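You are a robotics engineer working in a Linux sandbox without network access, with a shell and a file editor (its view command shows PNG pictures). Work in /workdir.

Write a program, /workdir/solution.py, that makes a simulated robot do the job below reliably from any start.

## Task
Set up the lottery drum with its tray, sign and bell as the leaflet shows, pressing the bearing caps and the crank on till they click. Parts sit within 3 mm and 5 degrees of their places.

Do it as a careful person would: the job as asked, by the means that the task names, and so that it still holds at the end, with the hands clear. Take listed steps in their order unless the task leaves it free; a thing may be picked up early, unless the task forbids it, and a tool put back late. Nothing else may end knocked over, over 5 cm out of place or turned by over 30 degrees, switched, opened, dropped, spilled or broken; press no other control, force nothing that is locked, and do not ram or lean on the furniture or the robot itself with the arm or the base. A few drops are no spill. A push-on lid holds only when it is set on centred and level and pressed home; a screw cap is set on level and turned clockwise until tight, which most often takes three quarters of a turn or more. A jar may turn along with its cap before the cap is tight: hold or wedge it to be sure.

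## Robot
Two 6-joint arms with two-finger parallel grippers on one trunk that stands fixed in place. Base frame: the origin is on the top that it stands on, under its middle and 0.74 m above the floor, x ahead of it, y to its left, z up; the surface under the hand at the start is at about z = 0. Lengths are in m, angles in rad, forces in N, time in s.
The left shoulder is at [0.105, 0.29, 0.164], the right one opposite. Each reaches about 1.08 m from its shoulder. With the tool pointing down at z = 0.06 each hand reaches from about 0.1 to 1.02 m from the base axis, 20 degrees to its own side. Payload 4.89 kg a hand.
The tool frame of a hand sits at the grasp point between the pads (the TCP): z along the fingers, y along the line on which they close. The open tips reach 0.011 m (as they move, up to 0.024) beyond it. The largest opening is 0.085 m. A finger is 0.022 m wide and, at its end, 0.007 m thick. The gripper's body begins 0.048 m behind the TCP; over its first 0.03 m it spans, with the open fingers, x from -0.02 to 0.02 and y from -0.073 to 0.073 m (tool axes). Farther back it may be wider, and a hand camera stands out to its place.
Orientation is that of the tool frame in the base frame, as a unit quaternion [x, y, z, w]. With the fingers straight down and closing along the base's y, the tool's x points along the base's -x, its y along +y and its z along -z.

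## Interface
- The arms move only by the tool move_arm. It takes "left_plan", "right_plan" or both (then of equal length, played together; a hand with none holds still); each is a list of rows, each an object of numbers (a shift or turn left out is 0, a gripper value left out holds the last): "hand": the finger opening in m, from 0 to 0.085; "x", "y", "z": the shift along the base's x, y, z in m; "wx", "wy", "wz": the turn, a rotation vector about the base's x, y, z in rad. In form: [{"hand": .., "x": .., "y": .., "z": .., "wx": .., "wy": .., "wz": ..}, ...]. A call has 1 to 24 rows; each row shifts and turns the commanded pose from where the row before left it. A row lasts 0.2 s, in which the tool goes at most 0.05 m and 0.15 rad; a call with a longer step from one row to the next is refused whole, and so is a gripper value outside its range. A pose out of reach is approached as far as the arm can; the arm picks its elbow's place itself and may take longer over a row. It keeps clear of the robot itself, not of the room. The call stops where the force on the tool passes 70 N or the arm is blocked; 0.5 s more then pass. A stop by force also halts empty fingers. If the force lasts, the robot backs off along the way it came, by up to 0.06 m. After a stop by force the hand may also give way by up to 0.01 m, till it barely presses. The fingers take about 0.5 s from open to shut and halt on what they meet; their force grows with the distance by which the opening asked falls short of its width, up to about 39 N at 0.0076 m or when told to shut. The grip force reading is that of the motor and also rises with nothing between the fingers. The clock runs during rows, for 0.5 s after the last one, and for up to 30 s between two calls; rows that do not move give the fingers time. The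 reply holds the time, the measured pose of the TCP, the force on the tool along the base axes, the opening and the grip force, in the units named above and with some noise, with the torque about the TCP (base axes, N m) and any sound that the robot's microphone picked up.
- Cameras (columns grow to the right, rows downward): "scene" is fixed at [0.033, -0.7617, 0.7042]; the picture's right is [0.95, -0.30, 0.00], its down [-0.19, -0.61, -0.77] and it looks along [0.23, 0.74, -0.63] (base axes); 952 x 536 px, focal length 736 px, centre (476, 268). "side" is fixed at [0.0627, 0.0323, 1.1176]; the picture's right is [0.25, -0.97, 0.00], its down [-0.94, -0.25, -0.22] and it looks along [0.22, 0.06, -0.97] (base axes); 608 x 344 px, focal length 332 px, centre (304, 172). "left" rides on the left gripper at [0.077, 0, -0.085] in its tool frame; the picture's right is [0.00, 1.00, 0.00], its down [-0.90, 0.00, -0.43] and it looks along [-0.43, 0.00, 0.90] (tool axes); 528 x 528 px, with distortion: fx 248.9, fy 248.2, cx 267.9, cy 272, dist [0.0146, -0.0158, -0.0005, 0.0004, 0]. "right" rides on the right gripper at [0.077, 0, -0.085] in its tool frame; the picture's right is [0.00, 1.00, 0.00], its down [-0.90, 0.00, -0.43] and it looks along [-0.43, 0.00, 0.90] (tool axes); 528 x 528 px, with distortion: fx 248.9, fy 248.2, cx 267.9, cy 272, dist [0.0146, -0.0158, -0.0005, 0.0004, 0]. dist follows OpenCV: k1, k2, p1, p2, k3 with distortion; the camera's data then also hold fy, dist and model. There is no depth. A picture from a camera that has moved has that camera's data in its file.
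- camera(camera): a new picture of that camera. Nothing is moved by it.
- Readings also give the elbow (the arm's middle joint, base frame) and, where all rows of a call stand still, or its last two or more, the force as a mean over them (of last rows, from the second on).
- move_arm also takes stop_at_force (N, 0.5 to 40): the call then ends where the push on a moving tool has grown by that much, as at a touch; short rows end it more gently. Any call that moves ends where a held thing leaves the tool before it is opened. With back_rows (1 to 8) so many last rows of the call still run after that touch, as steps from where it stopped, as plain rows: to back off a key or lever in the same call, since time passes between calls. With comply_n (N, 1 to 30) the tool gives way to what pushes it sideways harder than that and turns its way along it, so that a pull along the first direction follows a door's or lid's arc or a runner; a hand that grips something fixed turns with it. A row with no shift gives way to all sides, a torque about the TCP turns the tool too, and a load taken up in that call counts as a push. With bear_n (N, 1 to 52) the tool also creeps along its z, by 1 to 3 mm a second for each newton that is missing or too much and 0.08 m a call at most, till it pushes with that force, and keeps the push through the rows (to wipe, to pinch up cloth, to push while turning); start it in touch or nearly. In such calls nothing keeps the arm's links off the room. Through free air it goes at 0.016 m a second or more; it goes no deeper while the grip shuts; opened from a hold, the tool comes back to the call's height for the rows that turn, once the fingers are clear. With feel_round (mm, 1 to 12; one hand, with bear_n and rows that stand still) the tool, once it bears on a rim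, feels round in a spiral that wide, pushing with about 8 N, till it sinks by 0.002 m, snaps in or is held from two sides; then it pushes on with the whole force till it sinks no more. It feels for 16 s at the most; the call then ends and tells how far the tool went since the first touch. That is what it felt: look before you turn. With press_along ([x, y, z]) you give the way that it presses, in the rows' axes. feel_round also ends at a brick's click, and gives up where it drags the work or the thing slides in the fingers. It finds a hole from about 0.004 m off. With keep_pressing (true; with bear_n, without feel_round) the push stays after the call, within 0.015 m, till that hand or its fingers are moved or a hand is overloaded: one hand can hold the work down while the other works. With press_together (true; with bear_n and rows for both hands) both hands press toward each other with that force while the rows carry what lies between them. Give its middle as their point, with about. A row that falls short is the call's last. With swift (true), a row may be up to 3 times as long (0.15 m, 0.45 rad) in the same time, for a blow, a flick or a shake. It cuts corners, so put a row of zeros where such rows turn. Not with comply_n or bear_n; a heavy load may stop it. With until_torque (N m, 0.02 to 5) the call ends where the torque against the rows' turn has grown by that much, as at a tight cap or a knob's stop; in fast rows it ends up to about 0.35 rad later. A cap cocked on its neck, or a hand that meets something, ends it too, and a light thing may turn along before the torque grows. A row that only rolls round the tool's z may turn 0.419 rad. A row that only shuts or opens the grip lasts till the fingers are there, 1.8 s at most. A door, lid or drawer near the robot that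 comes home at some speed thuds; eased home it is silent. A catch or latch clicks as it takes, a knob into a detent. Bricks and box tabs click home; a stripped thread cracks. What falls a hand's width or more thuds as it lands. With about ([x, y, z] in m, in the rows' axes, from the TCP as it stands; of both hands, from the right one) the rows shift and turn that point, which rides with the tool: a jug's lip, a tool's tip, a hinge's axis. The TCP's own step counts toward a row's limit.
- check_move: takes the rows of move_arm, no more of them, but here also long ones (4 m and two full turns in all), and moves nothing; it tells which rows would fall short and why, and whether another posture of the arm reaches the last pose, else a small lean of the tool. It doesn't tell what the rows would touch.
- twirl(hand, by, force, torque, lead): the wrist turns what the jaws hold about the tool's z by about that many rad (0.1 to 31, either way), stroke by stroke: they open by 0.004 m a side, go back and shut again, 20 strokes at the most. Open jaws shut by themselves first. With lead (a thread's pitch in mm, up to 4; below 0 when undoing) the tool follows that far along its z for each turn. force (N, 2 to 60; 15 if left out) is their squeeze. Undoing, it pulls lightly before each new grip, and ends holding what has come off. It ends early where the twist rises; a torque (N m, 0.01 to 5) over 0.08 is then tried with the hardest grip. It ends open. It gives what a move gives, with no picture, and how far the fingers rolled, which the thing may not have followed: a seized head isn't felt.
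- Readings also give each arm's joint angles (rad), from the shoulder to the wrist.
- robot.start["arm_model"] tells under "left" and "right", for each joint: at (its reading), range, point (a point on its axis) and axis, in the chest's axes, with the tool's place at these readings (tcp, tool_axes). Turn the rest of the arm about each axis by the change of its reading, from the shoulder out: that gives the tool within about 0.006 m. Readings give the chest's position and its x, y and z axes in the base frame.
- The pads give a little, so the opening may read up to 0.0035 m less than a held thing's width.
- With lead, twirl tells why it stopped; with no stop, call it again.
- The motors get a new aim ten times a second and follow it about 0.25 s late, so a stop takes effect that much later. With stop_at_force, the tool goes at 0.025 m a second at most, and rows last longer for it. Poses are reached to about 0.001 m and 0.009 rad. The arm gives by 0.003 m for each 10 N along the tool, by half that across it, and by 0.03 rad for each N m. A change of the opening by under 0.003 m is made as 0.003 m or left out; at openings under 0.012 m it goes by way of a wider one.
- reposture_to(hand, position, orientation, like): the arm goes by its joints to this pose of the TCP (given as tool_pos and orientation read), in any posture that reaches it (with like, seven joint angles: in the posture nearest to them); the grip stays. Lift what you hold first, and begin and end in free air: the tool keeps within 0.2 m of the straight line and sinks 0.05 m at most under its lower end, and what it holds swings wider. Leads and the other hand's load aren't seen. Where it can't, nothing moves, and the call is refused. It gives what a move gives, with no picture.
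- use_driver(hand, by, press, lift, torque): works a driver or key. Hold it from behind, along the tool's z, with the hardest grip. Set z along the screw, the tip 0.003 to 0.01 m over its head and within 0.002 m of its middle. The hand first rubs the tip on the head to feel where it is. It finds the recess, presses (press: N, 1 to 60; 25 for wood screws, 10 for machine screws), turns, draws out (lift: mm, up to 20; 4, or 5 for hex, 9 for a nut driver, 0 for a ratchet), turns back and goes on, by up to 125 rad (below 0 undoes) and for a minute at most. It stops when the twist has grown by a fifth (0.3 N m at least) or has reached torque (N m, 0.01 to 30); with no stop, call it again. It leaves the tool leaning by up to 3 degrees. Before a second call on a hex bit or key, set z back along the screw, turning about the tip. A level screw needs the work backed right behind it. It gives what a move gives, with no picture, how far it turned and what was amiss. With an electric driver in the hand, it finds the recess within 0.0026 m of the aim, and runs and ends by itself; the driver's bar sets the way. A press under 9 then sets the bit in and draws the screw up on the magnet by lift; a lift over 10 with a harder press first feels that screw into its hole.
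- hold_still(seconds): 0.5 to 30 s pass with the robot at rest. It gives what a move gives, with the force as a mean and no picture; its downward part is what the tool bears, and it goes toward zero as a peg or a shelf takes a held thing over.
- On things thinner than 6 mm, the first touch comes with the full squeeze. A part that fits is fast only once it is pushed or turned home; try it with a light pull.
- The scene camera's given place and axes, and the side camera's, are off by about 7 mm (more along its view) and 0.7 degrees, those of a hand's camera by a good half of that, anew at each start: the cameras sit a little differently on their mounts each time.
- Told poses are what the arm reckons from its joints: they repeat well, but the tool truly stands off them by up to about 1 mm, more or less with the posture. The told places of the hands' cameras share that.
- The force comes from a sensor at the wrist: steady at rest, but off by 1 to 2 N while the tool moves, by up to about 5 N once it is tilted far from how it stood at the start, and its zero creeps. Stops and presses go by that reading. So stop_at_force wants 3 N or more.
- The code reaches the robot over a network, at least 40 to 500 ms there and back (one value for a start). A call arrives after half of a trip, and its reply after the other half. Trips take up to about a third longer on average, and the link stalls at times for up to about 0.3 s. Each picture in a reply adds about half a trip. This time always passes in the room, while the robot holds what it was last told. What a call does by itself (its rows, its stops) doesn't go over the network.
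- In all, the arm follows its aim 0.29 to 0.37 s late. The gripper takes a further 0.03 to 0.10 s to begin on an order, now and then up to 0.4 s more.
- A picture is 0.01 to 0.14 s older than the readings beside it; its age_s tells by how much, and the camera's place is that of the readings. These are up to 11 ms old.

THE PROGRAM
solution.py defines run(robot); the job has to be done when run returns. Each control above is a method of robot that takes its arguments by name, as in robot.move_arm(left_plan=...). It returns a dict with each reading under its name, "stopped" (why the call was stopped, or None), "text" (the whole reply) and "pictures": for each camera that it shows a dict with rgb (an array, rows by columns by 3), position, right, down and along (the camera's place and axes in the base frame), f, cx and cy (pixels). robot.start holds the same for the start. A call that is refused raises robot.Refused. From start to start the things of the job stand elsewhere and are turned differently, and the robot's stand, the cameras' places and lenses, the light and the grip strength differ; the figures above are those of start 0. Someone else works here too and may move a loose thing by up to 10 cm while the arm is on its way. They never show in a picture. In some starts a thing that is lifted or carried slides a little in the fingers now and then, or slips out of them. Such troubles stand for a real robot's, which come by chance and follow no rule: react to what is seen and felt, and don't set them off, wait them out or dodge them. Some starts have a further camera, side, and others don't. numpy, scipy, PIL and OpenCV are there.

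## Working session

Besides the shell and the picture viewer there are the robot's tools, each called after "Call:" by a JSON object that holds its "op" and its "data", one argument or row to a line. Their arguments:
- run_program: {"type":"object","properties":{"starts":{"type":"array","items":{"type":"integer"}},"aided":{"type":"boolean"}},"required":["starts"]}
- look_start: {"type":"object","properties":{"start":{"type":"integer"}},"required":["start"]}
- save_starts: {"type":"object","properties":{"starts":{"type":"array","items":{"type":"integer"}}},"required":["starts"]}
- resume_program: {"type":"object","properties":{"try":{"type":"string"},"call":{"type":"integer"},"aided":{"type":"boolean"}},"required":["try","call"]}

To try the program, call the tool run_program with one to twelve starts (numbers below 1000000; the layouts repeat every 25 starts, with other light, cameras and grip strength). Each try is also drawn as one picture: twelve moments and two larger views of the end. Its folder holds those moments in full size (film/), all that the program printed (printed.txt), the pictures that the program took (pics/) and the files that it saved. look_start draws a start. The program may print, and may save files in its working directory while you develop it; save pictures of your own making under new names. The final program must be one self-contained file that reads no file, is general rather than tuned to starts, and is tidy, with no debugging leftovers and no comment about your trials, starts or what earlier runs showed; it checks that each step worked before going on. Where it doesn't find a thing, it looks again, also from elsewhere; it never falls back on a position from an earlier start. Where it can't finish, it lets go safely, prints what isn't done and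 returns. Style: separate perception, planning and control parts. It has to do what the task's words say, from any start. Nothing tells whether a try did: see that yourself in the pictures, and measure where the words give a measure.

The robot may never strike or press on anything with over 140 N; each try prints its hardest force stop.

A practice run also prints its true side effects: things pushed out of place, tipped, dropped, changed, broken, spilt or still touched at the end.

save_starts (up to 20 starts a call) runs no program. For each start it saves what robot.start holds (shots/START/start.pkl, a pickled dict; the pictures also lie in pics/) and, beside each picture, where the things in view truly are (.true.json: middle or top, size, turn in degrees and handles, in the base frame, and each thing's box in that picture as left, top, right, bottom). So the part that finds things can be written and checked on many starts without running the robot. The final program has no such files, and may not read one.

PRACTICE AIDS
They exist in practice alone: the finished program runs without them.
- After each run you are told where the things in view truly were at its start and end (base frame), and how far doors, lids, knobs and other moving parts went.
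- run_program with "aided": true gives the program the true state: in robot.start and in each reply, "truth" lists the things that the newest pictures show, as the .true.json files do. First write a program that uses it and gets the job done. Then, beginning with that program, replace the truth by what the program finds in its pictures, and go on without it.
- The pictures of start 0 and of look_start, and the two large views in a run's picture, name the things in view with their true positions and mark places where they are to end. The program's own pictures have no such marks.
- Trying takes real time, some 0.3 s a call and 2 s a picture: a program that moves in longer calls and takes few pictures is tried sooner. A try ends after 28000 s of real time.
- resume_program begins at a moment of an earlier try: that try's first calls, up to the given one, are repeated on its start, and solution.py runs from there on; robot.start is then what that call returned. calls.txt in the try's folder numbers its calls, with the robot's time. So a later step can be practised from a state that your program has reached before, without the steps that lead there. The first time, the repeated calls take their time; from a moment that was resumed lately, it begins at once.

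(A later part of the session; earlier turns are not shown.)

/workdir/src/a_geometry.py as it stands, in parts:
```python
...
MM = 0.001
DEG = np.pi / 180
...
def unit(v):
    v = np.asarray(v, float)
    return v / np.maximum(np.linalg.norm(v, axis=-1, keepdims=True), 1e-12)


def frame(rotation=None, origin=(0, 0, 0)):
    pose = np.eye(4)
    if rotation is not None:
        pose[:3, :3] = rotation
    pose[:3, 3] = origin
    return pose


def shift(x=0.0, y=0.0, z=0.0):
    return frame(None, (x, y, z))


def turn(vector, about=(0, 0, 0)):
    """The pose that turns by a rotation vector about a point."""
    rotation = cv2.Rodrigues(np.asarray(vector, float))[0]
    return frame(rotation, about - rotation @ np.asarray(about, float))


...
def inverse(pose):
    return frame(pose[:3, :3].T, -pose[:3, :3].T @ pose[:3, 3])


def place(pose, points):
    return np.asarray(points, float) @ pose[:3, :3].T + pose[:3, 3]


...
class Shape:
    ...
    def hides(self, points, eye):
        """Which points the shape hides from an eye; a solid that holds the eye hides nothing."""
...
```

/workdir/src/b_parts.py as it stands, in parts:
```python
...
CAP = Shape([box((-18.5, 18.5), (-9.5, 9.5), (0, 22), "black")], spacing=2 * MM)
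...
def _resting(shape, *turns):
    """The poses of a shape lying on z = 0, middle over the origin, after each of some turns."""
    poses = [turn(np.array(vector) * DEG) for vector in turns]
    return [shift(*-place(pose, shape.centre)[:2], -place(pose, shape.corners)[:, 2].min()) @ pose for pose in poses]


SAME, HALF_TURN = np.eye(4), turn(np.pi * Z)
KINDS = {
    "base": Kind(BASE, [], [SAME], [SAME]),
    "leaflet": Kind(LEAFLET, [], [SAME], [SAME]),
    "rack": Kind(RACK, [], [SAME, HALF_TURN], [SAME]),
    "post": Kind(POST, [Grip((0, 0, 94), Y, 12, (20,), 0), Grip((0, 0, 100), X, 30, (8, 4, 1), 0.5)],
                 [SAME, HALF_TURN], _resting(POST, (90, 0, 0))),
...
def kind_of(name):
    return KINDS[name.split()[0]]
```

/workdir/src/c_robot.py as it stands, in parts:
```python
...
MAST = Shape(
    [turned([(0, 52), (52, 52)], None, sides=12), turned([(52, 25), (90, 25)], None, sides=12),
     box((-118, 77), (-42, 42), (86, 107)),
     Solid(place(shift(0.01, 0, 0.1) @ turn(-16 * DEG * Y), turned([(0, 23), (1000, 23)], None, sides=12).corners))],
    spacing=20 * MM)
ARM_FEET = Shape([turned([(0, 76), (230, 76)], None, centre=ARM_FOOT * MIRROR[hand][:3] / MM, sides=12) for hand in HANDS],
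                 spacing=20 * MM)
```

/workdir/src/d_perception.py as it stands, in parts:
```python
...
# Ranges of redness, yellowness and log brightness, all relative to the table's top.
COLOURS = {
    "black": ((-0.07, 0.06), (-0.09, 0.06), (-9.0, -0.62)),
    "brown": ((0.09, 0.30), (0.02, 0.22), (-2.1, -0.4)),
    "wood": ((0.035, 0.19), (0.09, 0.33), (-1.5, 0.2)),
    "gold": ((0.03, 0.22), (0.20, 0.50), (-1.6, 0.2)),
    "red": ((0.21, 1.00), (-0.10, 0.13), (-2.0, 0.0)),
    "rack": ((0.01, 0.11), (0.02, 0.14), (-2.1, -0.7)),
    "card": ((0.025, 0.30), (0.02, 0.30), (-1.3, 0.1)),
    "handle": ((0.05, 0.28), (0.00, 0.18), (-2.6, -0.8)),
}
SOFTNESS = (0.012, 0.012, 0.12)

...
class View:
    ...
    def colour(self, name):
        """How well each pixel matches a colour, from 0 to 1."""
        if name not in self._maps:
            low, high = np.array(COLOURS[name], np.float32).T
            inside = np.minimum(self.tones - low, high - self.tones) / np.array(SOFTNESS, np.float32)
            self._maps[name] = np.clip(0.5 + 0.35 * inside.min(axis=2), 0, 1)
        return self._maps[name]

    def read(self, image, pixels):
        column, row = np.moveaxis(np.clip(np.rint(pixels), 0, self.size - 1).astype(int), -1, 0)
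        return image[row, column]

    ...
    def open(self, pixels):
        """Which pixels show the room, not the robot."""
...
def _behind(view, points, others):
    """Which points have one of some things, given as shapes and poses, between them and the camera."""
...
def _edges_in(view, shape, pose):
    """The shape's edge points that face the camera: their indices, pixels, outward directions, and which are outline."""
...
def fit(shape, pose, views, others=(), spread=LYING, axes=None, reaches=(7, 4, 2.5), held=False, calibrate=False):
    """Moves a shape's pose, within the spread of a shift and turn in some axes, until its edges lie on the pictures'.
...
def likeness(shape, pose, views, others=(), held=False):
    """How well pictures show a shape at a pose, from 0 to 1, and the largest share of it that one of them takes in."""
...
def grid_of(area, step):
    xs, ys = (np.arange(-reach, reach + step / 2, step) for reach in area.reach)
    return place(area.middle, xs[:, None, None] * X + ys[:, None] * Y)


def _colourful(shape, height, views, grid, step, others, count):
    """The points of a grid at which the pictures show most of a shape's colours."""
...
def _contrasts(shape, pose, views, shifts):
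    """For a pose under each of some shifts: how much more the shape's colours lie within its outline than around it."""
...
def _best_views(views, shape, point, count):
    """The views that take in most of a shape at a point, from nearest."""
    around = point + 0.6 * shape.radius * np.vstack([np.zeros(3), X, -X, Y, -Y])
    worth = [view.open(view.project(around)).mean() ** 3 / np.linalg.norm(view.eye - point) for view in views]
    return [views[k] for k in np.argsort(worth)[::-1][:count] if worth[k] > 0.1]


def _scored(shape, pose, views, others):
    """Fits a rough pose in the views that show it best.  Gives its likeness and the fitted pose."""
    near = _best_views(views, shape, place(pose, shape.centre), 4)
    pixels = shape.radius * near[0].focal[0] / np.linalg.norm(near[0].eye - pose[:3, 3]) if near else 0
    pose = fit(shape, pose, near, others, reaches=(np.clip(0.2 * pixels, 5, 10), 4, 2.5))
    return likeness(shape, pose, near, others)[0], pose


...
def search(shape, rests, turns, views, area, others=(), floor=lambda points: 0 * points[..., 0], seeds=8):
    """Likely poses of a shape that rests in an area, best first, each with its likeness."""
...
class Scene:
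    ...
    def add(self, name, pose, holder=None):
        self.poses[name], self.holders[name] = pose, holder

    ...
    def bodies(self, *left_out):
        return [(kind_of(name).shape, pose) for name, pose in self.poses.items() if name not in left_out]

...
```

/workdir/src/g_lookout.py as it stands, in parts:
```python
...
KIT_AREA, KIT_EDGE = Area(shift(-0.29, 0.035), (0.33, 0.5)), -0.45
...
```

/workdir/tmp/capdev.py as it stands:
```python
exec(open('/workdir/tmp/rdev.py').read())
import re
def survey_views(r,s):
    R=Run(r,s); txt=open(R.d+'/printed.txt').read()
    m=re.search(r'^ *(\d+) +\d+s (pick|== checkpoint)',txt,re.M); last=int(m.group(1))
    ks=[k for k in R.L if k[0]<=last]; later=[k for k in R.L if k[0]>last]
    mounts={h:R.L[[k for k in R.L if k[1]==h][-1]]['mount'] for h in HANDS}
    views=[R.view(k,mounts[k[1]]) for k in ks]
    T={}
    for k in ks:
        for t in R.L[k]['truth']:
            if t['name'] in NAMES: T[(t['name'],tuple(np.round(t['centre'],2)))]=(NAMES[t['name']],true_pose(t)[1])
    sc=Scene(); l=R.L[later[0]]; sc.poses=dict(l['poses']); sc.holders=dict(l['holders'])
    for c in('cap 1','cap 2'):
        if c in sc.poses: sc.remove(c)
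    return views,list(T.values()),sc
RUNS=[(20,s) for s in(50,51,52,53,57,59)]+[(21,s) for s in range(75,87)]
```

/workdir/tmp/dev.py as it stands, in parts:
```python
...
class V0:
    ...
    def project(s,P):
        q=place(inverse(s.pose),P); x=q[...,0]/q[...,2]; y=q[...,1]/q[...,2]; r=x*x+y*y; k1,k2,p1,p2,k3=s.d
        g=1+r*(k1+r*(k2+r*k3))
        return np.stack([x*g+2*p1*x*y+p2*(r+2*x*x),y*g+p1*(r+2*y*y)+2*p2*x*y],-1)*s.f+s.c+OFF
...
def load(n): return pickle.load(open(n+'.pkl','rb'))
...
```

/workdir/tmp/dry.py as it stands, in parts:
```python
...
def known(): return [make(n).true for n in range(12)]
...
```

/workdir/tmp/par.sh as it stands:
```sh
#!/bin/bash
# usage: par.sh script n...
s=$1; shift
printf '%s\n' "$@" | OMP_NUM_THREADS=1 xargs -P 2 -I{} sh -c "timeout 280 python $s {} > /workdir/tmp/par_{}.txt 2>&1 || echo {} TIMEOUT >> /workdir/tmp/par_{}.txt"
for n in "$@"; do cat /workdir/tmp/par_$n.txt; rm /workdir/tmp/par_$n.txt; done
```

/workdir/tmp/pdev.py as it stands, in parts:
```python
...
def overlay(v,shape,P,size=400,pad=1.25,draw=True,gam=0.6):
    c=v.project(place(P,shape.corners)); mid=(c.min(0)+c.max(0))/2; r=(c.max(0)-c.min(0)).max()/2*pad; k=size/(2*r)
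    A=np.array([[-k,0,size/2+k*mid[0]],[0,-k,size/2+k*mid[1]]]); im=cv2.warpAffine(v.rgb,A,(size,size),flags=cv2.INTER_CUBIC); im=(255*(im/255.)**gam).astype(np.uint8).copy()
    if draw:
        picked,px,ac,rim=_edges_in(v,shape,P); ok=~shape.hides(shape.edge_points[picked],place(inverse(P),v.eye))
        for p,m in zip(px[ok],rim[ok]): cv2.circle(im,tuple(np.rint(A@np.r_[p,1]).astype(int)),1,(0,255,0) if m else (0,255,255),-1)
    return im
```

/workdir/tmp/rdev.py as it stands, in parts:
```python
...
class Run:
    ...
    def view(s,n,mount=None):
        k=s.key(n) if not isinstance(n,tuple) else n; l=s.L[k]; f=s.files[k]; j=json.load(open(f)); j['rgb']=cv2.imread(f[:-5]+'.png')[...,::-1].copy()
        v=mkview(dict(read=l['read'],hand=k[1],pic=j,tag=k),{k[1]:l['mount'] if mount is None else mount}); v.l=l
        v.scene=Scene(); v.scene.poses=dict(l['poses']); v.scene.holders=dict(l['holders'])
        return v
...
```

View /workdir/tmp/o.png

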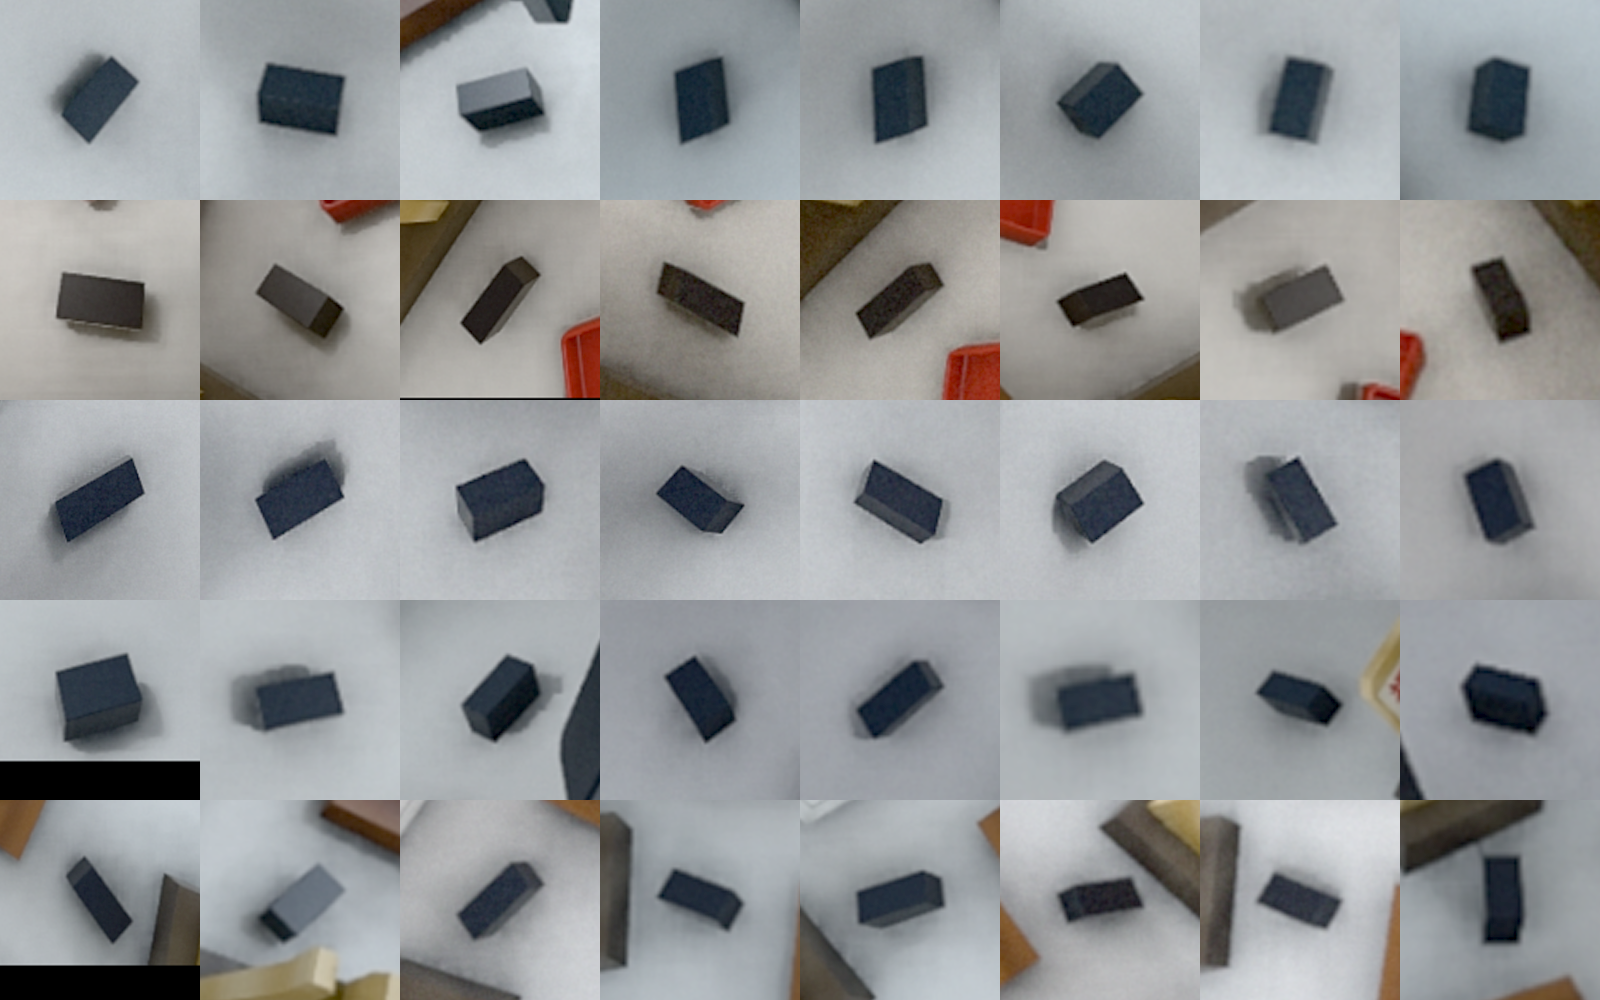

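```bash
cd /workdir && cat > tmp/t62.py <<'E'
exec(open('/workdir/tmp/capdev.py').read())
np.set_printoptions(precision=3,suppress=True,linewidth=200)
A={}
for r,s in RUNS:
    views,T,sc=survey_views(r,s); views=views[:18]
    for i,p in enumerate([p for n,p in T if n=='cap'][:2]): sc.add('cap %d'%(i+1),p)
    for name,P in sc.poses.items():
        if name=='leaflet': continue
        sh=kind_of(name).shape; O=sc.bodies(name)
        for v in _best_views(views,sh,place(P,sh.centre),8):
            eye=place(inverse(P),v.eye); f=(sh.skin_normals*unit(eye-sh.skin)).sum(1)>0.3; f[f]=~sh.hides(sh.skin[f]+1e-4*sh.skin_normals[f],eye)
            pts=place(P,sh.skin[f]); px=v.project(pts); ok=v.open(px)&~_behind(v,pts,O)
            _,e,_,rim=_edges_in(v,sh,P); ok&=np.linalg.norm(px[:,None]-e[rim],axis=2).min(1)>2.0
            for c in set(sh.skin_colours[f])&set(COLOURS):
                m=ok&(sh.skin_colours[f]==c)
                if m.sum()>6: A.setdefault((c,name.split()[0]),[]).append(np.r_[np.median(v.read(v.tones,px[m]),0),v.read(v.colour(c),px[m]).mean(),s])
pickle.dump(A,open('tmp/tones.pkl','wb'))
for k in sorted(A):
    a=np.array(A[k]); print(k,len(a),COLOURS[k[0]]); 
    print('    ',*[np.percentile(a[:,i],(0,3,20,50,80,97,100)) for i in range(2)],np.percentile(a[:,2],(0,3,50,97,100)).round(2),'match',np.percentile(a[:,3],(0,3,20,50)).round(2))
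E
python tmp/t62.py
```

```text
(np.str_('black'), 'base') 140 ((-0.07, 0.06), (-0.09, 0.06), (-9.0, -0.62))
     [-0.074 -0.036 -0.008  0.038  0.081  0.118  0.142] [-0.153 -0.114 -0.062 -0.012  0.022  0.051  0.086] [-2.61 -2.44 -1.97 -1.33 -1.15] match [0.01 0.05 0.27 0.49]
(np.str_('black'), 'cap') 244 ((-0.07, 0.06), (-0.09, 0.06), (-9.0, -0.62))
     [-0.106 -0.089 -0.043 -0.003  0.027  0.057  0.08 ] [-0.158 -0.122 -0.066 -0.011  0.03   0.07   0.096] [-2.81 -2.39 -1.92 -0.61 -0.28] match [0.05 0.12 0.41 0.74]
(np.str_('black'), 'crank') 124 ((-0.07, 0.06), (-0.09, 0.06), (-9.0, -0.62))
     [-0.087 -0.066 -0.026  0.008  0.031  0.071  0.083] [-0.117 -0.087 -0.047 -0.005  0.023  0.04   0.047] [-2.46 -2.22 -1.93 -1.34 -1.24] match [0.2  0.32 0.58 0.75]
(np.str_('brown'), 'base') 144 ((0.09, 0.3), (0.02, 0.22), (-2.1, -0.4))
     [0.108 0.13  0.164 0.194 0.212 0.237 0.25 ] [0.046 0.056 0.092 0.125 0.158 0.191 0.206] [-1.35 -1.27 -1.01 -0.78 -0.58] match [0.72 0.76 0.88 0.95]
(np.str_('card'), 'sign') 112 ((0.025, 0.3), (0.02, 0.3), (-1.3, 0.1))
     [0.028 0.032 0.046 0.054 0.062 0.073 0.078] [0.039 0.042 0.054 0.066 0.095 0.125 0.149] [-0.91 -0.83 -0.44 -0.05 -0.01] match [0.6  0.63 0.73 0.83]
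(np.str_('gold'), 'bell') 74 ((0.03, 0.22), (0.2, 0.5), (-1.6, 0.2))
     [0.106 0.108 0.114 0.118 0.125 0.13  0.134] [0.244 0.272 0.315 0.335 0.349 0.362 0.367] [-1.09 -0.92 -0.73 -0.53 -0.42] match [0.77 0.79 0.9  0.95]
(np.str_('gold'), 'drum') 120 ((0.03, 0.22), (0.2, 0.5), (-1.6, 0.2))
     [0.044 0.095 0.107 0.112 0.117 0.123 0.267] [0.082 0.212 0.291 0.324 0.345 0.364 0.37 ] [-1.29 -0.77 -0.57 -0.1   0.15] match [0.   0.55 0.85 0.93]
(np.str_('handle'), 'bell') 64 ((0.05, 0.28), (0.0, 0.18), (-2.6, -0.8))
     [0.04  0.077 0.126 0.163 0.194 0.233 0.257] [0.007 0.012 0.049 0.12  0.157 0.172 0.19 ] [-2.54 -2.42 -1.89 -1.5  -1.16] match [0.41 0.43 0.61 0.75]
(np.str_('rack'), 'rack') 143 ((0.01, 0.11), (0.02, 0.14), (-2.1, -0.7))
     [0.022 0.031 0.051 0.062 0.086 0.106 0.134] [0.017 0.029 0.05  0.087 0.12  0.161 0.176] [-1.97 -1.86 -1.39 -1.11 -0.91] match [0.18 0.26 0.43 0.65]
(np.str_('red'), 'crank') 116 ((0.21, 1.0), (-0.1, 0.13), (-2.0, 0.0))
     [0.339 0.426 0.49  0.538 0.582 0.647 0.677] [-0.005 -0.     0.01   0.045  0.057  0.07   0.089] [-1.51 -1.28 -1.09 -0.91 -0.69] match [0.7  0.91 0.97 1.  ]
(np.str_('red'), 'drum') 94 ((0.21, 1.0), (-0.1, 0.13), (-2.0, 0.0))
     [0.234 0.305 0.438 0.517 0.577 0.643 0.673] [0.009 0.02  0.047 0.081 0.097 0.115 0.125] [-1.53 -1.48 -1.32 -1.05 -0.78] match [0.53 0.57 0.72 0.77]
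(np.str_('red'), 'tray') 127 ((0.21, 1.0), (-0.1, 0.13), (-2.0, 0.0))
     [0.244 0.303 0.514 0.614 0.661 0.708 0.735] [-0.019 -0.008  0.007  0.03   0.053  0.068  0.08 ] [-1.64 -1.52 -1.26 -0.89 -0.65] match [0.51 0.66 0.92 0.97]
(np.str_('wood'), 'drum') 139 ((0.035, 0.19), (0.09, 0.33), (-1.5, 0.2))
     [0.062 0.068 0.073 0.078 0.082 0.092 0.099] [0.101 0.105 0.116 0.13  0.143 0.161 0.194] [-0.69 -0.56 -0.29 -0.06  0.1 ] match [0.71 0.84 0.92 0.97]
(np.str_('wood'), 'post') 280 ((0.035, 0.19), (0.09, 0.33), (-1.5, 0.2))
     [0.052 0.064 0.073 0.09  0.11  0.124 0.134] [0.093 0.107 0.129 0.166 0.21  0.246 0.265] [-1.26 -1.   -0.59 -0.15 -0.03] match [0.64 0.83 0.93 0.98]
```

```bash
cd /workdir && cp -r src src_bak6 && python - <<'E'
p='/workdir/src/d_perception.py'; t=open(p).read()
a=t.index('COLOURS = {'); b=t.index('SOFTNESS')
t=t[:a]+'''COLOURS = {
    "black": ((-0.18, 0.08), (-0.24, 0.09), (-9.0, -0.58)),
    "brown": ((0.09, 0.30), (0.02, 0.24), (-2.1, -0.4)),
    "wood": ((0.035, 0.15), (0.085, 0.33), (-1.35, 0.25)),
    "gold": ((0.03, 0.18), (0.20, 0.50), (-1.6, 0.25)),
    "red": ((0.21, 1.00), (-0.10, 0.14), (-2.0, 0.0)),
    "rack": ((0.005, 0.135), (0.01, 0.19), (-2.3, -0.7)),
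    "card": ((0.02, 0.145), (0.02, 0.30), (-1.2, 0.15)),
    "handle": ((0.05, 0.30), (-0.02, 0.22), (-2.9, -0.8)),
}
'''+t[b:]
open(p,'w').write(t)
E
cat > tmp/t63.py <<'E'
import sys
exec(open('/workdir/tmp/capdev.py').read())
np.set_printoptions(precision=2,suppress=True,linewidth=200)
for i in map(int,sys.argv[1:]):
    r,s=RUNS[i]
    views,T,sc=survey_views(r,s); views=views[:13]; caps=[p for n,p in T if n=='cap']; O=sc.bodies()+[(MAST,SAME),(ARM_FEET,SAME)]
    area=KIT_AREA._replace(middle=sc.poses['leaflet']@KIT_AREA.middle); t=time.time()
    tag=lambda p:'*' if any(np.linalg.norm(p[:2]-c[:2,3])<0.02 for c in caps) else ''
    g=grid_of(area,0.006); seeds=_colourful(CAP,0.011,views,g,0.006,O,14)
    f=search(CAP,KINDS['cap'].rests[:1],np.arange(0,180,15)*DEG,views,area,O); out=[]
    for a,p in f:
        if all(np.linalg.norm(p[:2,3]-q[:2,3])>0.025 for _,q in out): out.append((a,p))
    print(s,'true',*['%.2f'%_scored(CAP,c,views,O)[0] for c in caps],'seeds',[k for k,p in enumerate(seeds) if tag(p)],'found',*['%.2f%s'%(a,tag(p[:3,3]) or place(inverse(sc.poses['leaflet']),p[:3,3])[:2]) for a,p in out[:5]],'%.1fs'%(time.time()-t))
E
tmp/par.sh tmp/t63.py $(seq 0 17)
```

```text
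50 true 0.87 0.85 seeds [0, 1] found 0.88* 0.86* 0.52[-0.35 -0.24] 3.9s
51 true 0.86 0.91 seeds [0, 2] found 0.92* 0.86* 0.31[-0.21 -0.19] 4.6s
52 true 0.93 0.93 seeds [0, 1] found 0.93* 0.93* 0.59[-0.33 -0.44] 0.53[-0.25 -0.44] 4.2s
53 true 0.80 0.82 seeds [0, 1] found 0.83* 0.80* 0.33[-0.23 -0.23] 3.9s
57 true 0.85 0.94 seeds [0, 1] found 0.94* 0.91* 0.48[-0.35 -0.19] 0.28[-0.2 -0.2] 4.2s
59 true 0.84 0.74 seeds [2, 3] found 0.85* 0.75* 0.50[-0.14  0.24] 0.42[-0.22 -0.2 ] 0.30[-0.16 -0.22] 4.3s
75 true 0.79 0.87 seeds [0, 1] found 0.87* 0.79* 0.28[-0.17 -0.21] 3.4s
76 true 0.68 0.91 seeds [0, 2] found 0.91* 0.69* 0.35[-0.12  0.09] 0.30[-0.36 -0.22] 0.28[-0.2  -0.19] 4.2s
77 true 0.77 0.77 seeds [0, 1] found 0.83* 0.79* 0.49[-0.42 -0.17] 0.44[-0.33 -0.43] 5.3s
78 true 0.89 0.96 seeds [0, 1] found 0.96* 0.89* 0.33[-0.24 -0.23] 4.4s
79 true 0.92 0.85 seeds [0, 1] found 0.92* 0.85* 0.20[-0.17 -0.19] 4.1s
80 true 0.82 0.76 seeds [0, 1] found 0.82* 0.76* 0.47[-0.11  0.17] 0.29[-0.16  0.14] 4.4s
81 true 0.88 0.88 seeds [2, 3] found 0.90* 0.88* 0.37[-0.52  0.03] 3.4s
82 true 0.93 0.90 seeds [0, 1] found 0.93* 0.91* 3.4s
83 true 0.92 0.78 seeds [0, 1] found 0.92* 0.78* 0.55[-0.25 -0.45] 0.45[-0.33 -0.46] 0.34[-0.34 -0.18] 3.1s
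84 true 0.93 0.79 seeds [0, 2] found 0.93* 0.79* 0.34[-0.21 -0.21] 3.8s
85 true 0.78 0.88 seeds [0, 1] found 0.88* 0.79* 0.47[-0.38 -0.16] 4.3s
86 true 0.91 0.92 seeds [0, 2] found 0.92* 0.92* 0.58[-0.34 -0.44] 0.54[-0.25 -0.44] 4.7s
```

```bash
cd /workdir && cat > tmp/dropdev.py <<'E'
exec(open('/workdir/tmp/rdev.py').read())
import sys
np.set_printoptions(precision=2,suppress=True,linewidth=200)
def cases(s,r=21):
    R=Run(r,s); D=pickle.load(open(R.d+'/drops.pkl','rb'))
    f='/workdir/tmp/lostposes%d.pkl'%s; known=pickle.load(open(f,'rb')) if os.path.exists(f) else {}; earlier=[]
    for d in D['drops']:
        wide=[R.view(n) for n in d['wide']]; close=[R.view(n) for n in d['close']]; sc=wide[0].scene; sc.walls=D['walls']
        for k in earlier:
            if k in known and k in sc.poses: sc.poses[k]=known[k]
        tr=[t for v in close for t in v.l['truth'] if t['name']==d['truth']['name'] and np.linalg.norm(np.subtract(t['centre'],d['truth']['centre']))<0.04]
        earlier.append(d['name'])
        yield d['name'],sc,wide,close,min(tr[::-1],key=lambda t:round(np.linalg.norm(np.subtract(t['centre'],d['truth']['centre']))/0.05)) if tr else d['truth'],d
E
cat > tmp/t64.py <<'E'
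exec(open('/workdir/tmp/dropdev.py').read())
ims=[]
for s in range(75,87):
    for name,sc,wide,close,t,d in cases(s):
        odd=(t['tilt'] not in(0,90,101,100,180) or (name=='crank' and t['centre'][2]>0.015) or (name=='sign' and 0.01<t['centre'][2]<0.05) or (name[:3] in('cap','tra') and t['tilt']>0 and s in(78,80,85)))
        if odd:
            im=overlay(close[1],kind_of(name).shape,shift(*t['centre'])@shift(*-kind_of(name).shape.centre),250,1.7,False); cv2.putText(im,'%d %s %d'%(s,name,t['tilt']),(3,14),0,0.5,(0,0,255),1); ims.append(im)
ims+=[ims[0]*0]*(-len(ims)%7)
cv2.imwrite('tmp/o.png',np.vstack([np.hstack(ims[i:i+7]) for i in range(0,len(ims),7)])[...,::-1])
E
python tmp/t64.py
```

```text
(no output)
```

View /workdir/tmp/o.png

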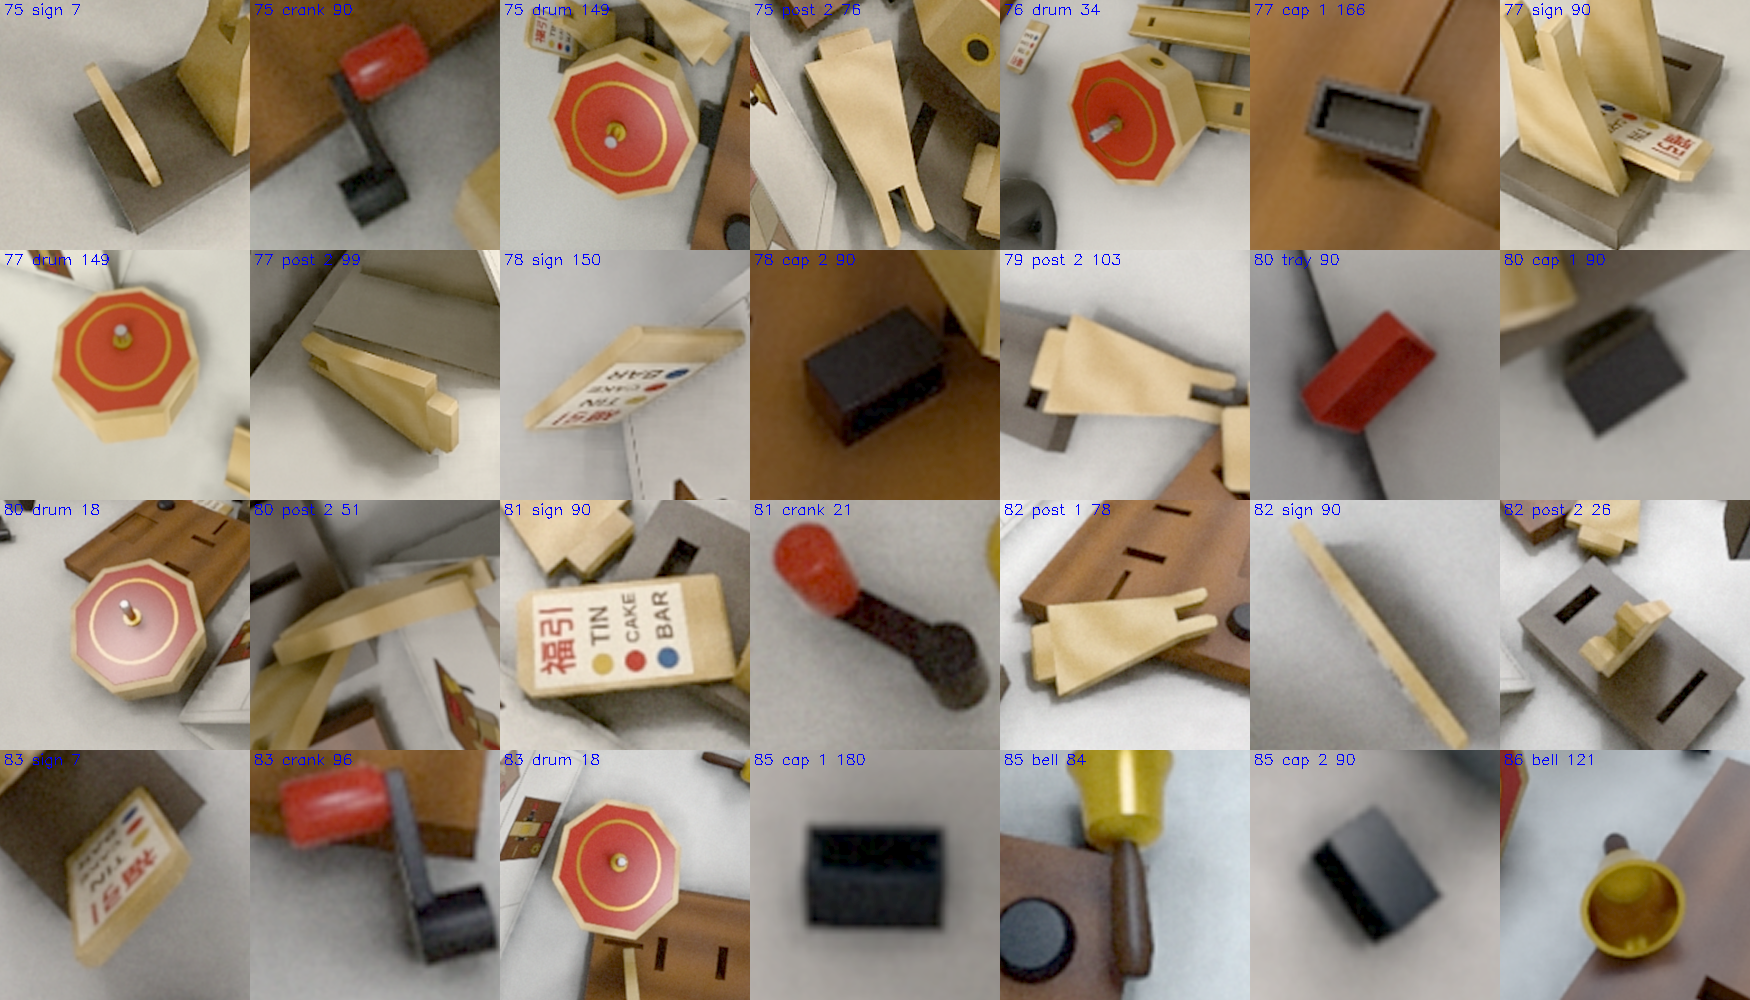

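```bash
cd /workdir && cat > tmp/tumble.py <<'E'
import copy
LEANING = np.array([6 * MM] * 3 + [8 * DEG] * 3)
TUMBLES = [(tilt * np.cos(a), tilt * np.sin(a), 0) for tilt in range(0, 181, 30) for a in np.arange(12) * 30 * DEG]

def headings(rests, twins, step):
    poses, alike = [], np.zeros((0, 9))
    for rest, angle in itertools.product(rests, np.arange(0, 2 * np.pi - step / 2, step)):
        pose = turn(angle * Z) @ rest
        if not np.any(alike @ pose[:3, :3].ravel() > 1 + 2 * np.cos(0.8 * step)):
            poses.append(pose)
            alike = np.vstack([alike] + [(pose @ twin)[:3, :3].ravel() for twin in twins])
    return poses

def without(view, shape, others):
    colours = set(shape.skin_colours) | {None}
    colours |= {"wood", "card"} if colours & {"wood", "card"} else set()
    view.open(np.zeros((1,2)))
    v = copy.copy(view); blocked = view._blocked.astype(np.uint8)
    for other, pose in others:
        for solid in other.solids:
            if solid.colour in colours and solid.colour:
                hull = cv2.convexHull(np.rint(view.project(place(pose, solid.corners))).astype(np.int32))
                cv2.fillConvexPoly(blocked, hull, 1)
                cv2.polylines(blocked, [hull], True, 1, 3)
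    v._blocked = blocked > 0
    return v

def lattice(step, *counts):
    return step * np.array(list(itertools.product(*(range(-n, n + 1) for n in counts))), float)

def placed(shape, pose, views, shifts):
    contrasts = _contrasts(shape, pose, views, shifts)
    return contrasts.max(), shift(*shifts[contrasts.argmax()]) @ pose

def search_tumbled(kind, views, point, others, keep=10, step=30):
    shape = kind.shape
    masked = [without(v, shape, others) for v in views]
    size = shape.radius / 6
    shifts = np.vstack([lattice(size, 3, 3, 0) + (point[0], point[1], level) for level in (0, 0.02)])
    guesses = sorted([placed(shape, pose, masked, shifts) for pose in headings(_resting(shape, *TUMBLES), kind.twins, step * DEG)], key=first, reverse=True)
    found = []
    for guess in guesses[:keep]:
        for angle in np.array([14, 14, 7, 7]) * DEG:
            pose = guess[1]
            guess = max([guess] + [placed(shape, turn(angle * way, place(pose, shape.centre)) @ pose, masked, lattice(0.4 * angle * shape.radius, 1, 1, 1)) for way in (0*X, X, -X, Y, -Y, Z, -Z)], key=first)
        pose = fit(shape, guess[1], views, others, LEANING)
        found.append((likeness(shape, pose, views, others)[0], pose))
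    return sorted(found, key=first, reverse=True)
E
cat > tmp/t65.py <<'E'
exec(open('/workdir/tmp/dropdev.py').read()); exec(open('/workdir/tmp/tumble.py').read())
AX={'drum':0,'crank':0}
for s in map(int,sys.argv[1:]):
    res={}; ims=[]; rng=np.random.default_rng(s)
    for name,sc,wide,close,t,d in cases(s):
        for k in res: 
            if k in sc.poses: sc.poses[k]=res[k]
        kind=kind_of(name); sh=kind.shape; O=sc.bodies(name)+[(MAST,SAME),(ARM_FEET,SAME)]; c=np.array(t['centre']); t0=time.time()
        f=search_tumbled(kind,close,c+rng.uniform(-.25,.25,3)*sh.radius,O); a,P=f[0]; res[name]=P
        tilt=np.arccos(P[2,AX.get(name,2)])/DEG; e=(place(P,sh.centre)-c)*1000
        bad=np.linalg.norm(e)>4 or min(abs(tilt-t['tilt']),abs(180-tilt-t['tilt']) if name in AX else 999)>6
        print(s,name,'%.2f'%a,e.round(0),'tilt %.0f/%.0f'%(tilt,t['tilt']),'n same %d'%sum(b>a-0.05 for b,_ in f),'%.0fs'%(time.time()-t0),'BAD' if bad else '')
    pickle.dump(res,open('/workdir/tmp/lostposes%d.pkl'%s,'wb'))
E
time tmp/par.sh tmp/t65.py 75 77 78 80 82 85
```

```text
75 post 1 0.27 [-32. -25.   3.] tilt 56/0 n same 2 4s BAD
75 tray 0.84 [-0. -0.  0.] tilt 179/0 n same 4 4s BAD
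75 cap 1 0.94 [-3.  2. 11.] tilt 143/90 n same 2 4s BAD
75 sign 0.65 [-1.  0.  8.] tilt 12/7 n same 1 4s BAD
75 bell 0.73 [ 0. -0. -0.] tilt 100/101 n same 1 3s 
75 crank 0.86 [-1. -1.  1.] tilt 89/90 n same 2 7s 
75 drum 0.29 [-2. -6.  9.] tilt 14/149 n same 1 8s BAD
75 post 2 0.76 [-0.  0. -1.] tilt 75/76 n same 1 4s 
75 cap 2 0.86 [-1. -0.  0.] tilt 179/0 n same 1 4s BAD
77 post 1 0.59 [ 0. -1. -3.] tilt 3/0 n same 1 4s 
77 tray 0.87 [0. 0. 1.] tilt 2/0 n same 5 4s 
77 cap 1 0.78 [ 1.  0. -1.] tilt 14/166 n same 1 4s BAD
77 sign 0.70 [-13.   5.  11.] tilt 31/90 n same 1 4s BAD
77 bell 0.78 [-0.  0.  0.] tilt 0/0 n same 4 3s 
77 crank 0.87 [0. 1. 0.] tilt 89/90 n same 4 7s 
77 drum 0.67 [-1. -0. -0.] tilt 148/149 n same 3 8s 
77 post 2 0.66 [ -0.  -2. -12.] tilt 85/99 n same 1 4s BAD
77 cap 2 0.70 [ 1.  1. -1.] tilt 110/0 n same 1 4s BAD
78 post 1 0.85 [-0. -0. -2.] tilt 0/0 n same 1 4s 
78 sign 0.24 [-10. -13.  -5.] tilt 55/150 n same 2 4s BAD
78 bell 0.77 [-1. -0.  0.] tilt 101/101 n same 1 3s 
78 crank 0.82 [0. 1. 0.] tilt 93/90 n same 5 7s 
78 drum 0.70 [ 0. -0.  0.] tilt 90/90 n same 1 9s 
78 post 2 0.88 [ 0. -0. -0.] tilt 101/101 n same 3 5s 
78 cap 2 0.47 [-7.  7. -5.] tilt 97/90 n same 1 4s BAD
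80 post 1 0.58 [-0.  3.  0.] tilt 1/0 n same 1 4s 
80 tray 0.17 [-16. -16.   5.] tilt 91/90 n same 8 4s BAD
80 cap 1 0.30 [ -8. -13.  15.] tilt 151/90 n same 1 4s BAD
80 sign 0.48 [ 3. -1. -4.] tilt 90/90 n same 1 4s BAD
80 bell 0.68 [-0.  0.  1.] tilt 100/101 n same 5 3s 
80 crank 0.83 [1. 0. 0.] tilt 89/90 n same 6 7s 
80 drum 0.68 [-1.  1. -2.] tilt 18/18 n same 5 8s 
80 post 2 0.75 [-0.  0. -1.] tilt 51/51 n same 1 5s 
80 cap 2 0.47 [-1. -1.  4.] tilt 150/0 n same 2 4s BAD
82 post 1 0.85 [ 1. -1. -0.] tilt 78/78 n same 4 5s 
82 tray 0.90 [-0. -0.  0.] tilt 1/0 n same 2 5s 
82 cap 1 0.93 [-0.  0.  0.] tilt 90/90 n same 4 4s 
82 sign 0.58 [-2.  6.  0.] tilt 91/90 n same 2 4s BAD
82 bell 0.75 [-1. -1.  0.] tilt 100/100 n same 5 3s 
82 drum 0.81 [-1. -0. -0.] tilt 90/90 n same 1 8s 
82 post 2 0.69 [1. 0. 3.] tilt 26/26 n same 1 4s 
82 cap 2 0.92 [-0. -1.  0.] tilt 91/90 n same 3 4s 
85 post 1 0.78 [ 0.  1. -1.] tilt 90/90 n same 1 5s 
85 tray 0.92 [ 1. -0.  1.] tilt 179/0 n same 9 5s BAD
85 cap 1 0.36 [-2. -9.  6.] tilt 134/180 n same 6 4s BAD
85 sign 0.19 [ 12. -18.  -1.] tilt 62/0 n same 8 4s BAD
85 bell 0.73 [ 2. -2. -2.] tilt 87/84 n same 7 3s 
85 crank 0.87 [1. 0. 1.] tilt 89/90 n same 2 7s 
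85 drum 0.63 [-17.   6.  -1.] tilt 90/90 n same 1 8s BAD
85 post 2 0.82 [ 1. -0. -0.] tilt 89/90 n same 1 5s 
85 cap 2 0.90 [-0. -0. -0.] tilt 88/90 n same 3 4s 
real	2m14.424s
user	4m11.192s
sys	0m0.819s
```

```bash
cd /workdir && cat > tmp/t66.py <<'E'
exec(open('/workdir/tmp/dropdev.py').read()); exec(open('/workdir/tmp/tumble.py').read())
W={75:['post 1','cap 1'],78:['sign','cap 2'],80:['tray','cap 1','sign'],85:['cap 1','sign','bell']}
rows=[]
for s in W:
    for name,sc,wide,close,t,d in cases(s):
        if name not in W[s]: continue
        sh=kind_of(name).shape; O=sc.bodies(name); P=shift(*t['centre'])@shift(*-sh.centre); row=[]
        for v in close:
            row.append(overlay(v,sh,P,150,1.8,False)); m=without(v,sh,O)
            c=np.max([v.colour(n) for n in set(sh.skin_colours)&set(COLOURS)],axis=0); im=np.dstack([c*255]*3).astype(np.uint8); im[m._blocked]=(60,0,160); m.rgb=im
            row.append(overlay(m,sh,P,150,1.8,False,1))
        rows.append(np.hstack(row))
cv2.imwrite('tmp/o.png',np.vstack([np.hstack(rows[i:i+2]) for i in range(0,len(rows),2)])[...,::-1])
E
python tmp/t66.py
```

```text
(no output)
```

View /workdir/tmp/o.png

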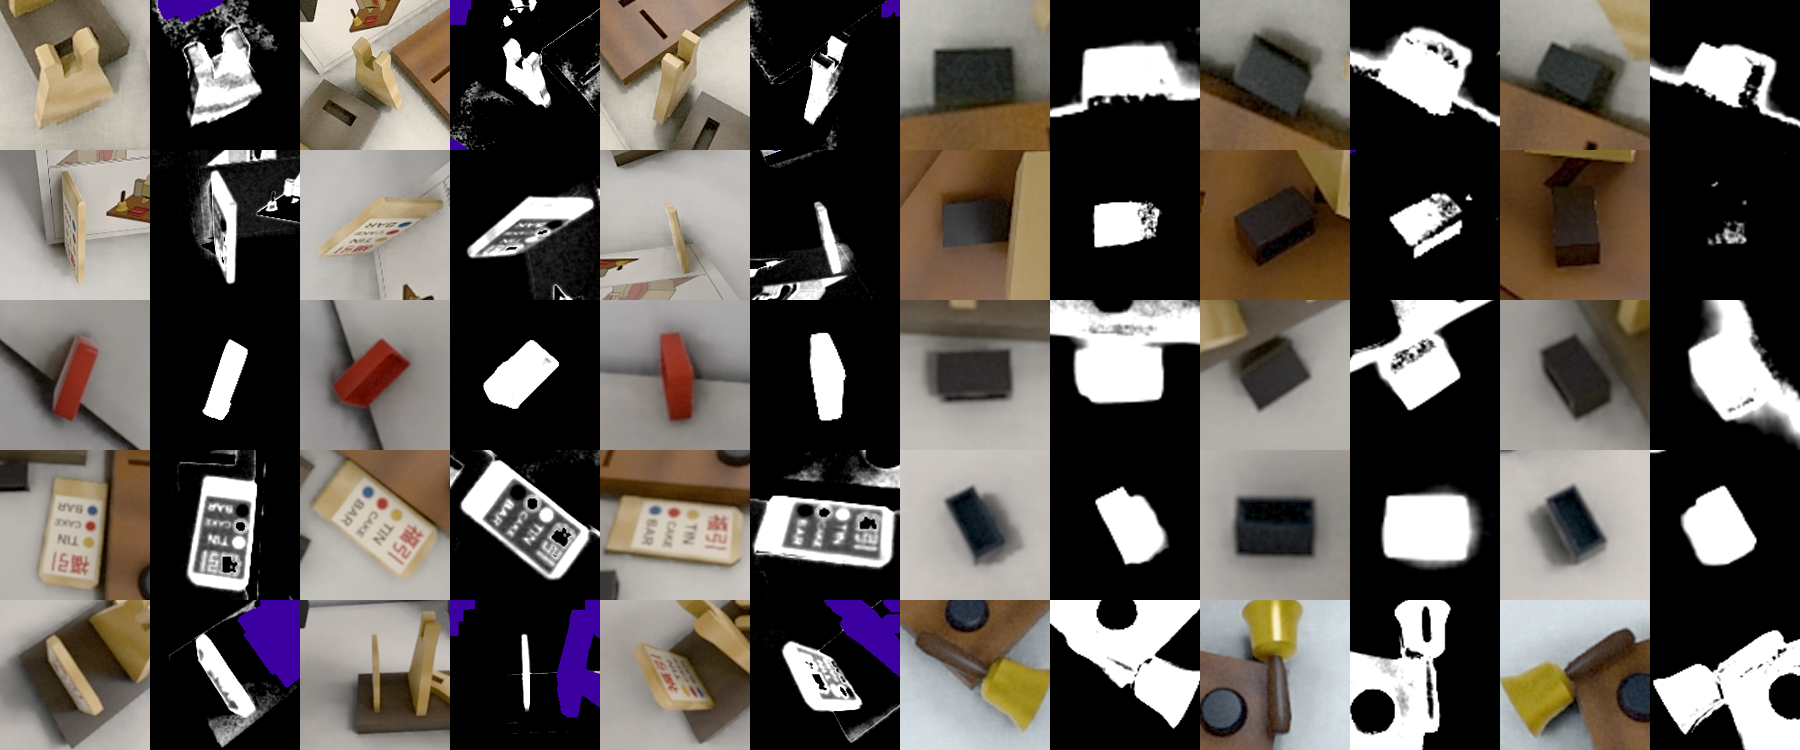

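```bash
cd /workdir && cat >> tmp/tumble.py <<'E'

def coverage(shape, rotations, centres, views):
    picked = np.flatnonzero(np.isin(shape.skin_colours, list(COLOURS)))
    picked = picked[::max(1, len(picked) // 200)]
    names = shape.skin_colours[picked]
    points = (shape.skin[picked] - shape.centre) @ rotations.transpose(0, 2, 1) + centres[:, None]
    normals, total = shape.skin_normals[picked] @ rotations.transpose(0, 2, 1), 0.0
    for view in views:
        pixels = view.project(points)
        weights = np.maximum((normals * unit(view.eye - points)).sum(axis=2), 0) * view.open(pixels)
        for name in set(names):
            total = total + ((view.read(view.colour(name), pixels[:, names == name]) - LEVEL) * weights[:, names == name]).sum(axis=1)
    return total / len(picked) + 10 * np.minimum(points[..., 2].min(axis=1), 0)
LEVEL=0.35
def search_tumbled(kind, views, point, others):
    shape, random = kind.shape, np.random.default_rng(0)
    masked = [without(v, shape, others) for v in views]
    rotations = Rotation.random(400, random_state=0).as_matrix()
    centres = np.tile(point, (len(rotations), 1))
    scores = coverage(shape, rotations, centres, masked)
    for count, step in zip(np.geomspace(400, 16, 40).astype(int), np.geomspace(0.25, 0.02, 40)):
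        kept = []
        for k in np.argsort(-scores):
            if len(kept) < count and not np.any((rotations[kept] * rotations[k]).sum(axis=(1, 2)) > 1 + 2 * np.cos(15 * DEG)):
                kept.append(k)
        rotations, centres, scores = rotations[kept], centres[kept], scores[kept]
        parents = np.arange(800) % len(kept)
        turned_ = Rotation.from_rotvec(random.normal(size=(800, 3)) * step * random.uniform(size=(800,1))).as_matrix() @ rotations[parents]
        moved = centres[parents] + random.normal(size=(800, 3)) * step * shape.radius * random.uniform(size=(800,1))
        new = coverage(shape, turned_, moved, masked)
        for k in np.argsort(new):
            if new[k] > scores[parents[k]]:
                rotations[parents[k]], centres[parents[k]], scores[parents[k]] = turned_[k], moved[k], new[k]
    found = []
    for rotation, centre in zip(rotations, centres):
        pose = fit(shape, frame(rotation, centre) @ shift(*-shape.centre), views, others, LEANING, reaches=(5, 4, 2.5))
        found.append((likeness(shape, pose, views, others)[0], pose))
    return sorted(found, key=first, reverse=True)
E
sed -i 's/ if name in AX else 999)>6/ if name[:3] in("dru","cra","cap","tra","sig") else 999)>6/' tmp/t65.py
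time tmp/par.sh tmp/t65.py 75 77 78 80 82 85
```

```text
75 post 1 0.83 [-0. -1. -1.] tilt 0/0 n same 2 4s 
75 tray 0.84 [-0. -0.  0.] tilt 178/0 n same 4 4s 
75 cap 1 0.75 [-1.  0. -1.] tilt 91/90 n same 6 6s 
75 sign 0.53 [  8. -50. -44.] tilt 90/7 n same 1 5s BAD
75 bell 0.74 [ 0. -0.  0.] tilt 100/101 n same 11 4s 
75 crank 0.86 [-1. -1.  1.] tilt 89/90 n same 3 4s 
75 drum 0.75 [-1.  1. -1.] tilt 149/149 n same 5 5s 
75 post 2 0.59 [1. 0. 1.] tilt 75/76 n same 2 4s 
75 cap 2 0.86 [-1. -0.  0.] tilt 179/0 n same 2 6s 
77 post 1 0.45 [  2.  33. -22.] tilt 50/0 n same 1 4s BAD
77 tray 0.87 [0. 0. 1.] tilt 1/0 n same 4 4s 
77 cap 1 0.79 [ 1.  0. -1.] tilt 166/166 n same 2 6s 
77 sign 0.43 [  0. -17.  16.] tilt 115/90 n same 4 5s BAD
77 bell 0.79 [-0.  0.  0.] tilt 0/0 n same 10 4s 
77 crank 0.87 [0. 1. 0.] tilt 89/90 n same 1 4s 
77 drum 0.68 [-1. -0.  0.] tilt 148/149 n same 6 5s 
77 post 2 0.70 [-0.  1.  3.] tilt 102/99 n same 1 4s 
77 cap 2 0.74 [2. 3. 1.] tilt 164/0 n same 3 6s BAD
78 post 1 0.84 [-0. -0. -1.] tilt 0/0 n same 1 4s 
78 sign 0.76 [-1.  0. -1.] tilt 150/150 n same 1 5s 
78 bell 0.77 [-1. -0.  0.] tilt 100/101 n same 7 4s 
78 crank 0.82 [0. 1. 0.] tilt 92/90 n same 3 4s 
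78 drum 0.77 [ 0. -0.  1.] tilt 90/90 n same 1 5s 
78 post 2 0.88 [ 0. -0. -0.] tilt 101/101 n same 2 4s 
78 cap 2 0.50 [-0.  0. -0.] tilt 92/90 n same 4 6s 
80 post 1 0.88 [-0.  0. -0.] tilt 0/0 n same 1 4s 
80 tray 0.85 [-0.  1. -0.] tilt 90/90 n same 4 4s 
80 cap 1 0.92 [-1.  0. -1.] tilt 90/90 n same 1 6s 
80 sign 0.60 [0. 2. 0.] tilt 86/90 n same 2 5s 
80 bell 0.69 [-0.  1.  0.] tilt 102/101 n same 11 4s 
80 crank 0.83 [0. 0. 0.] tilt 88/90 n same 2 4s 
80 drum 0.67 [ -0.   6. -19.] tilt 162/18 n same 6 5s BAD
80 post 2 0.75 [-0.  0. -1.] tilt 51/51 n same 1 4s 
80 cap 2 0.87 [-0.  0. -0.] tilt 179/0 n same 1 6s 
82 post 1 0.85 [ 1. -1. -0.] tilt 78/78 n same 5 4s 
82 tray 0.90 [-0. -0.  0.] tilt 1/0 n same 4 4s 
82 cap 1 0.93 [-0.  0.  1.] tilt 90/90 n same 6 6s 
82 sign 0.73 [-1.  0. -0.] tilt 89/90 n same 4 4s 
82 bell 0.75 [-1. -1.  0.] tilt 100/100 n same 10 4s 
82 drum 0.82 [-1. -0. -0.] tilt 90/90 n same 3 5s 
82 post 2 0.58 [-0. -0. -5.] tilt 30/26 n same 2 4s BAD
82 cap 2 0.92 [-0. -1.  0.] tilt 91/90 n same 4 6s 
85 post 1 0.78 [ 0.  1. -1.] tilt 90/90 n same 2 4s 
85 tray 0.92 [ 1. -0.  0.] tilt 180/0 n same 6 4s 
85 cap 1 0.88 [ 0. -0. -0.] tilt 179/180 n same 1 6s 
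85 sign 0.82 [ 0.  0. -1.] tilt 0/0 n same 2 5s 
85 bell 0.72 [ 0. -1.  1.] tilt 85/84 n same 5 4s 
85 crank 0.87 [1. 0. 1.] tilt 89/90 n same 2 4s 
85 drum 0.75 [ 0. -1. -0.] tilt 90/90 n same 5 5s 
85 post 2 0.83 [ 1. -0. -0.] tilt 89/90 n same 3 4s 
85 cap 2 0.90 [-0. -0. -0.] tilt 92/90 n same 5 6s 
real	2m11.819s
user	4m5.673s
sys	0m0.700s
```

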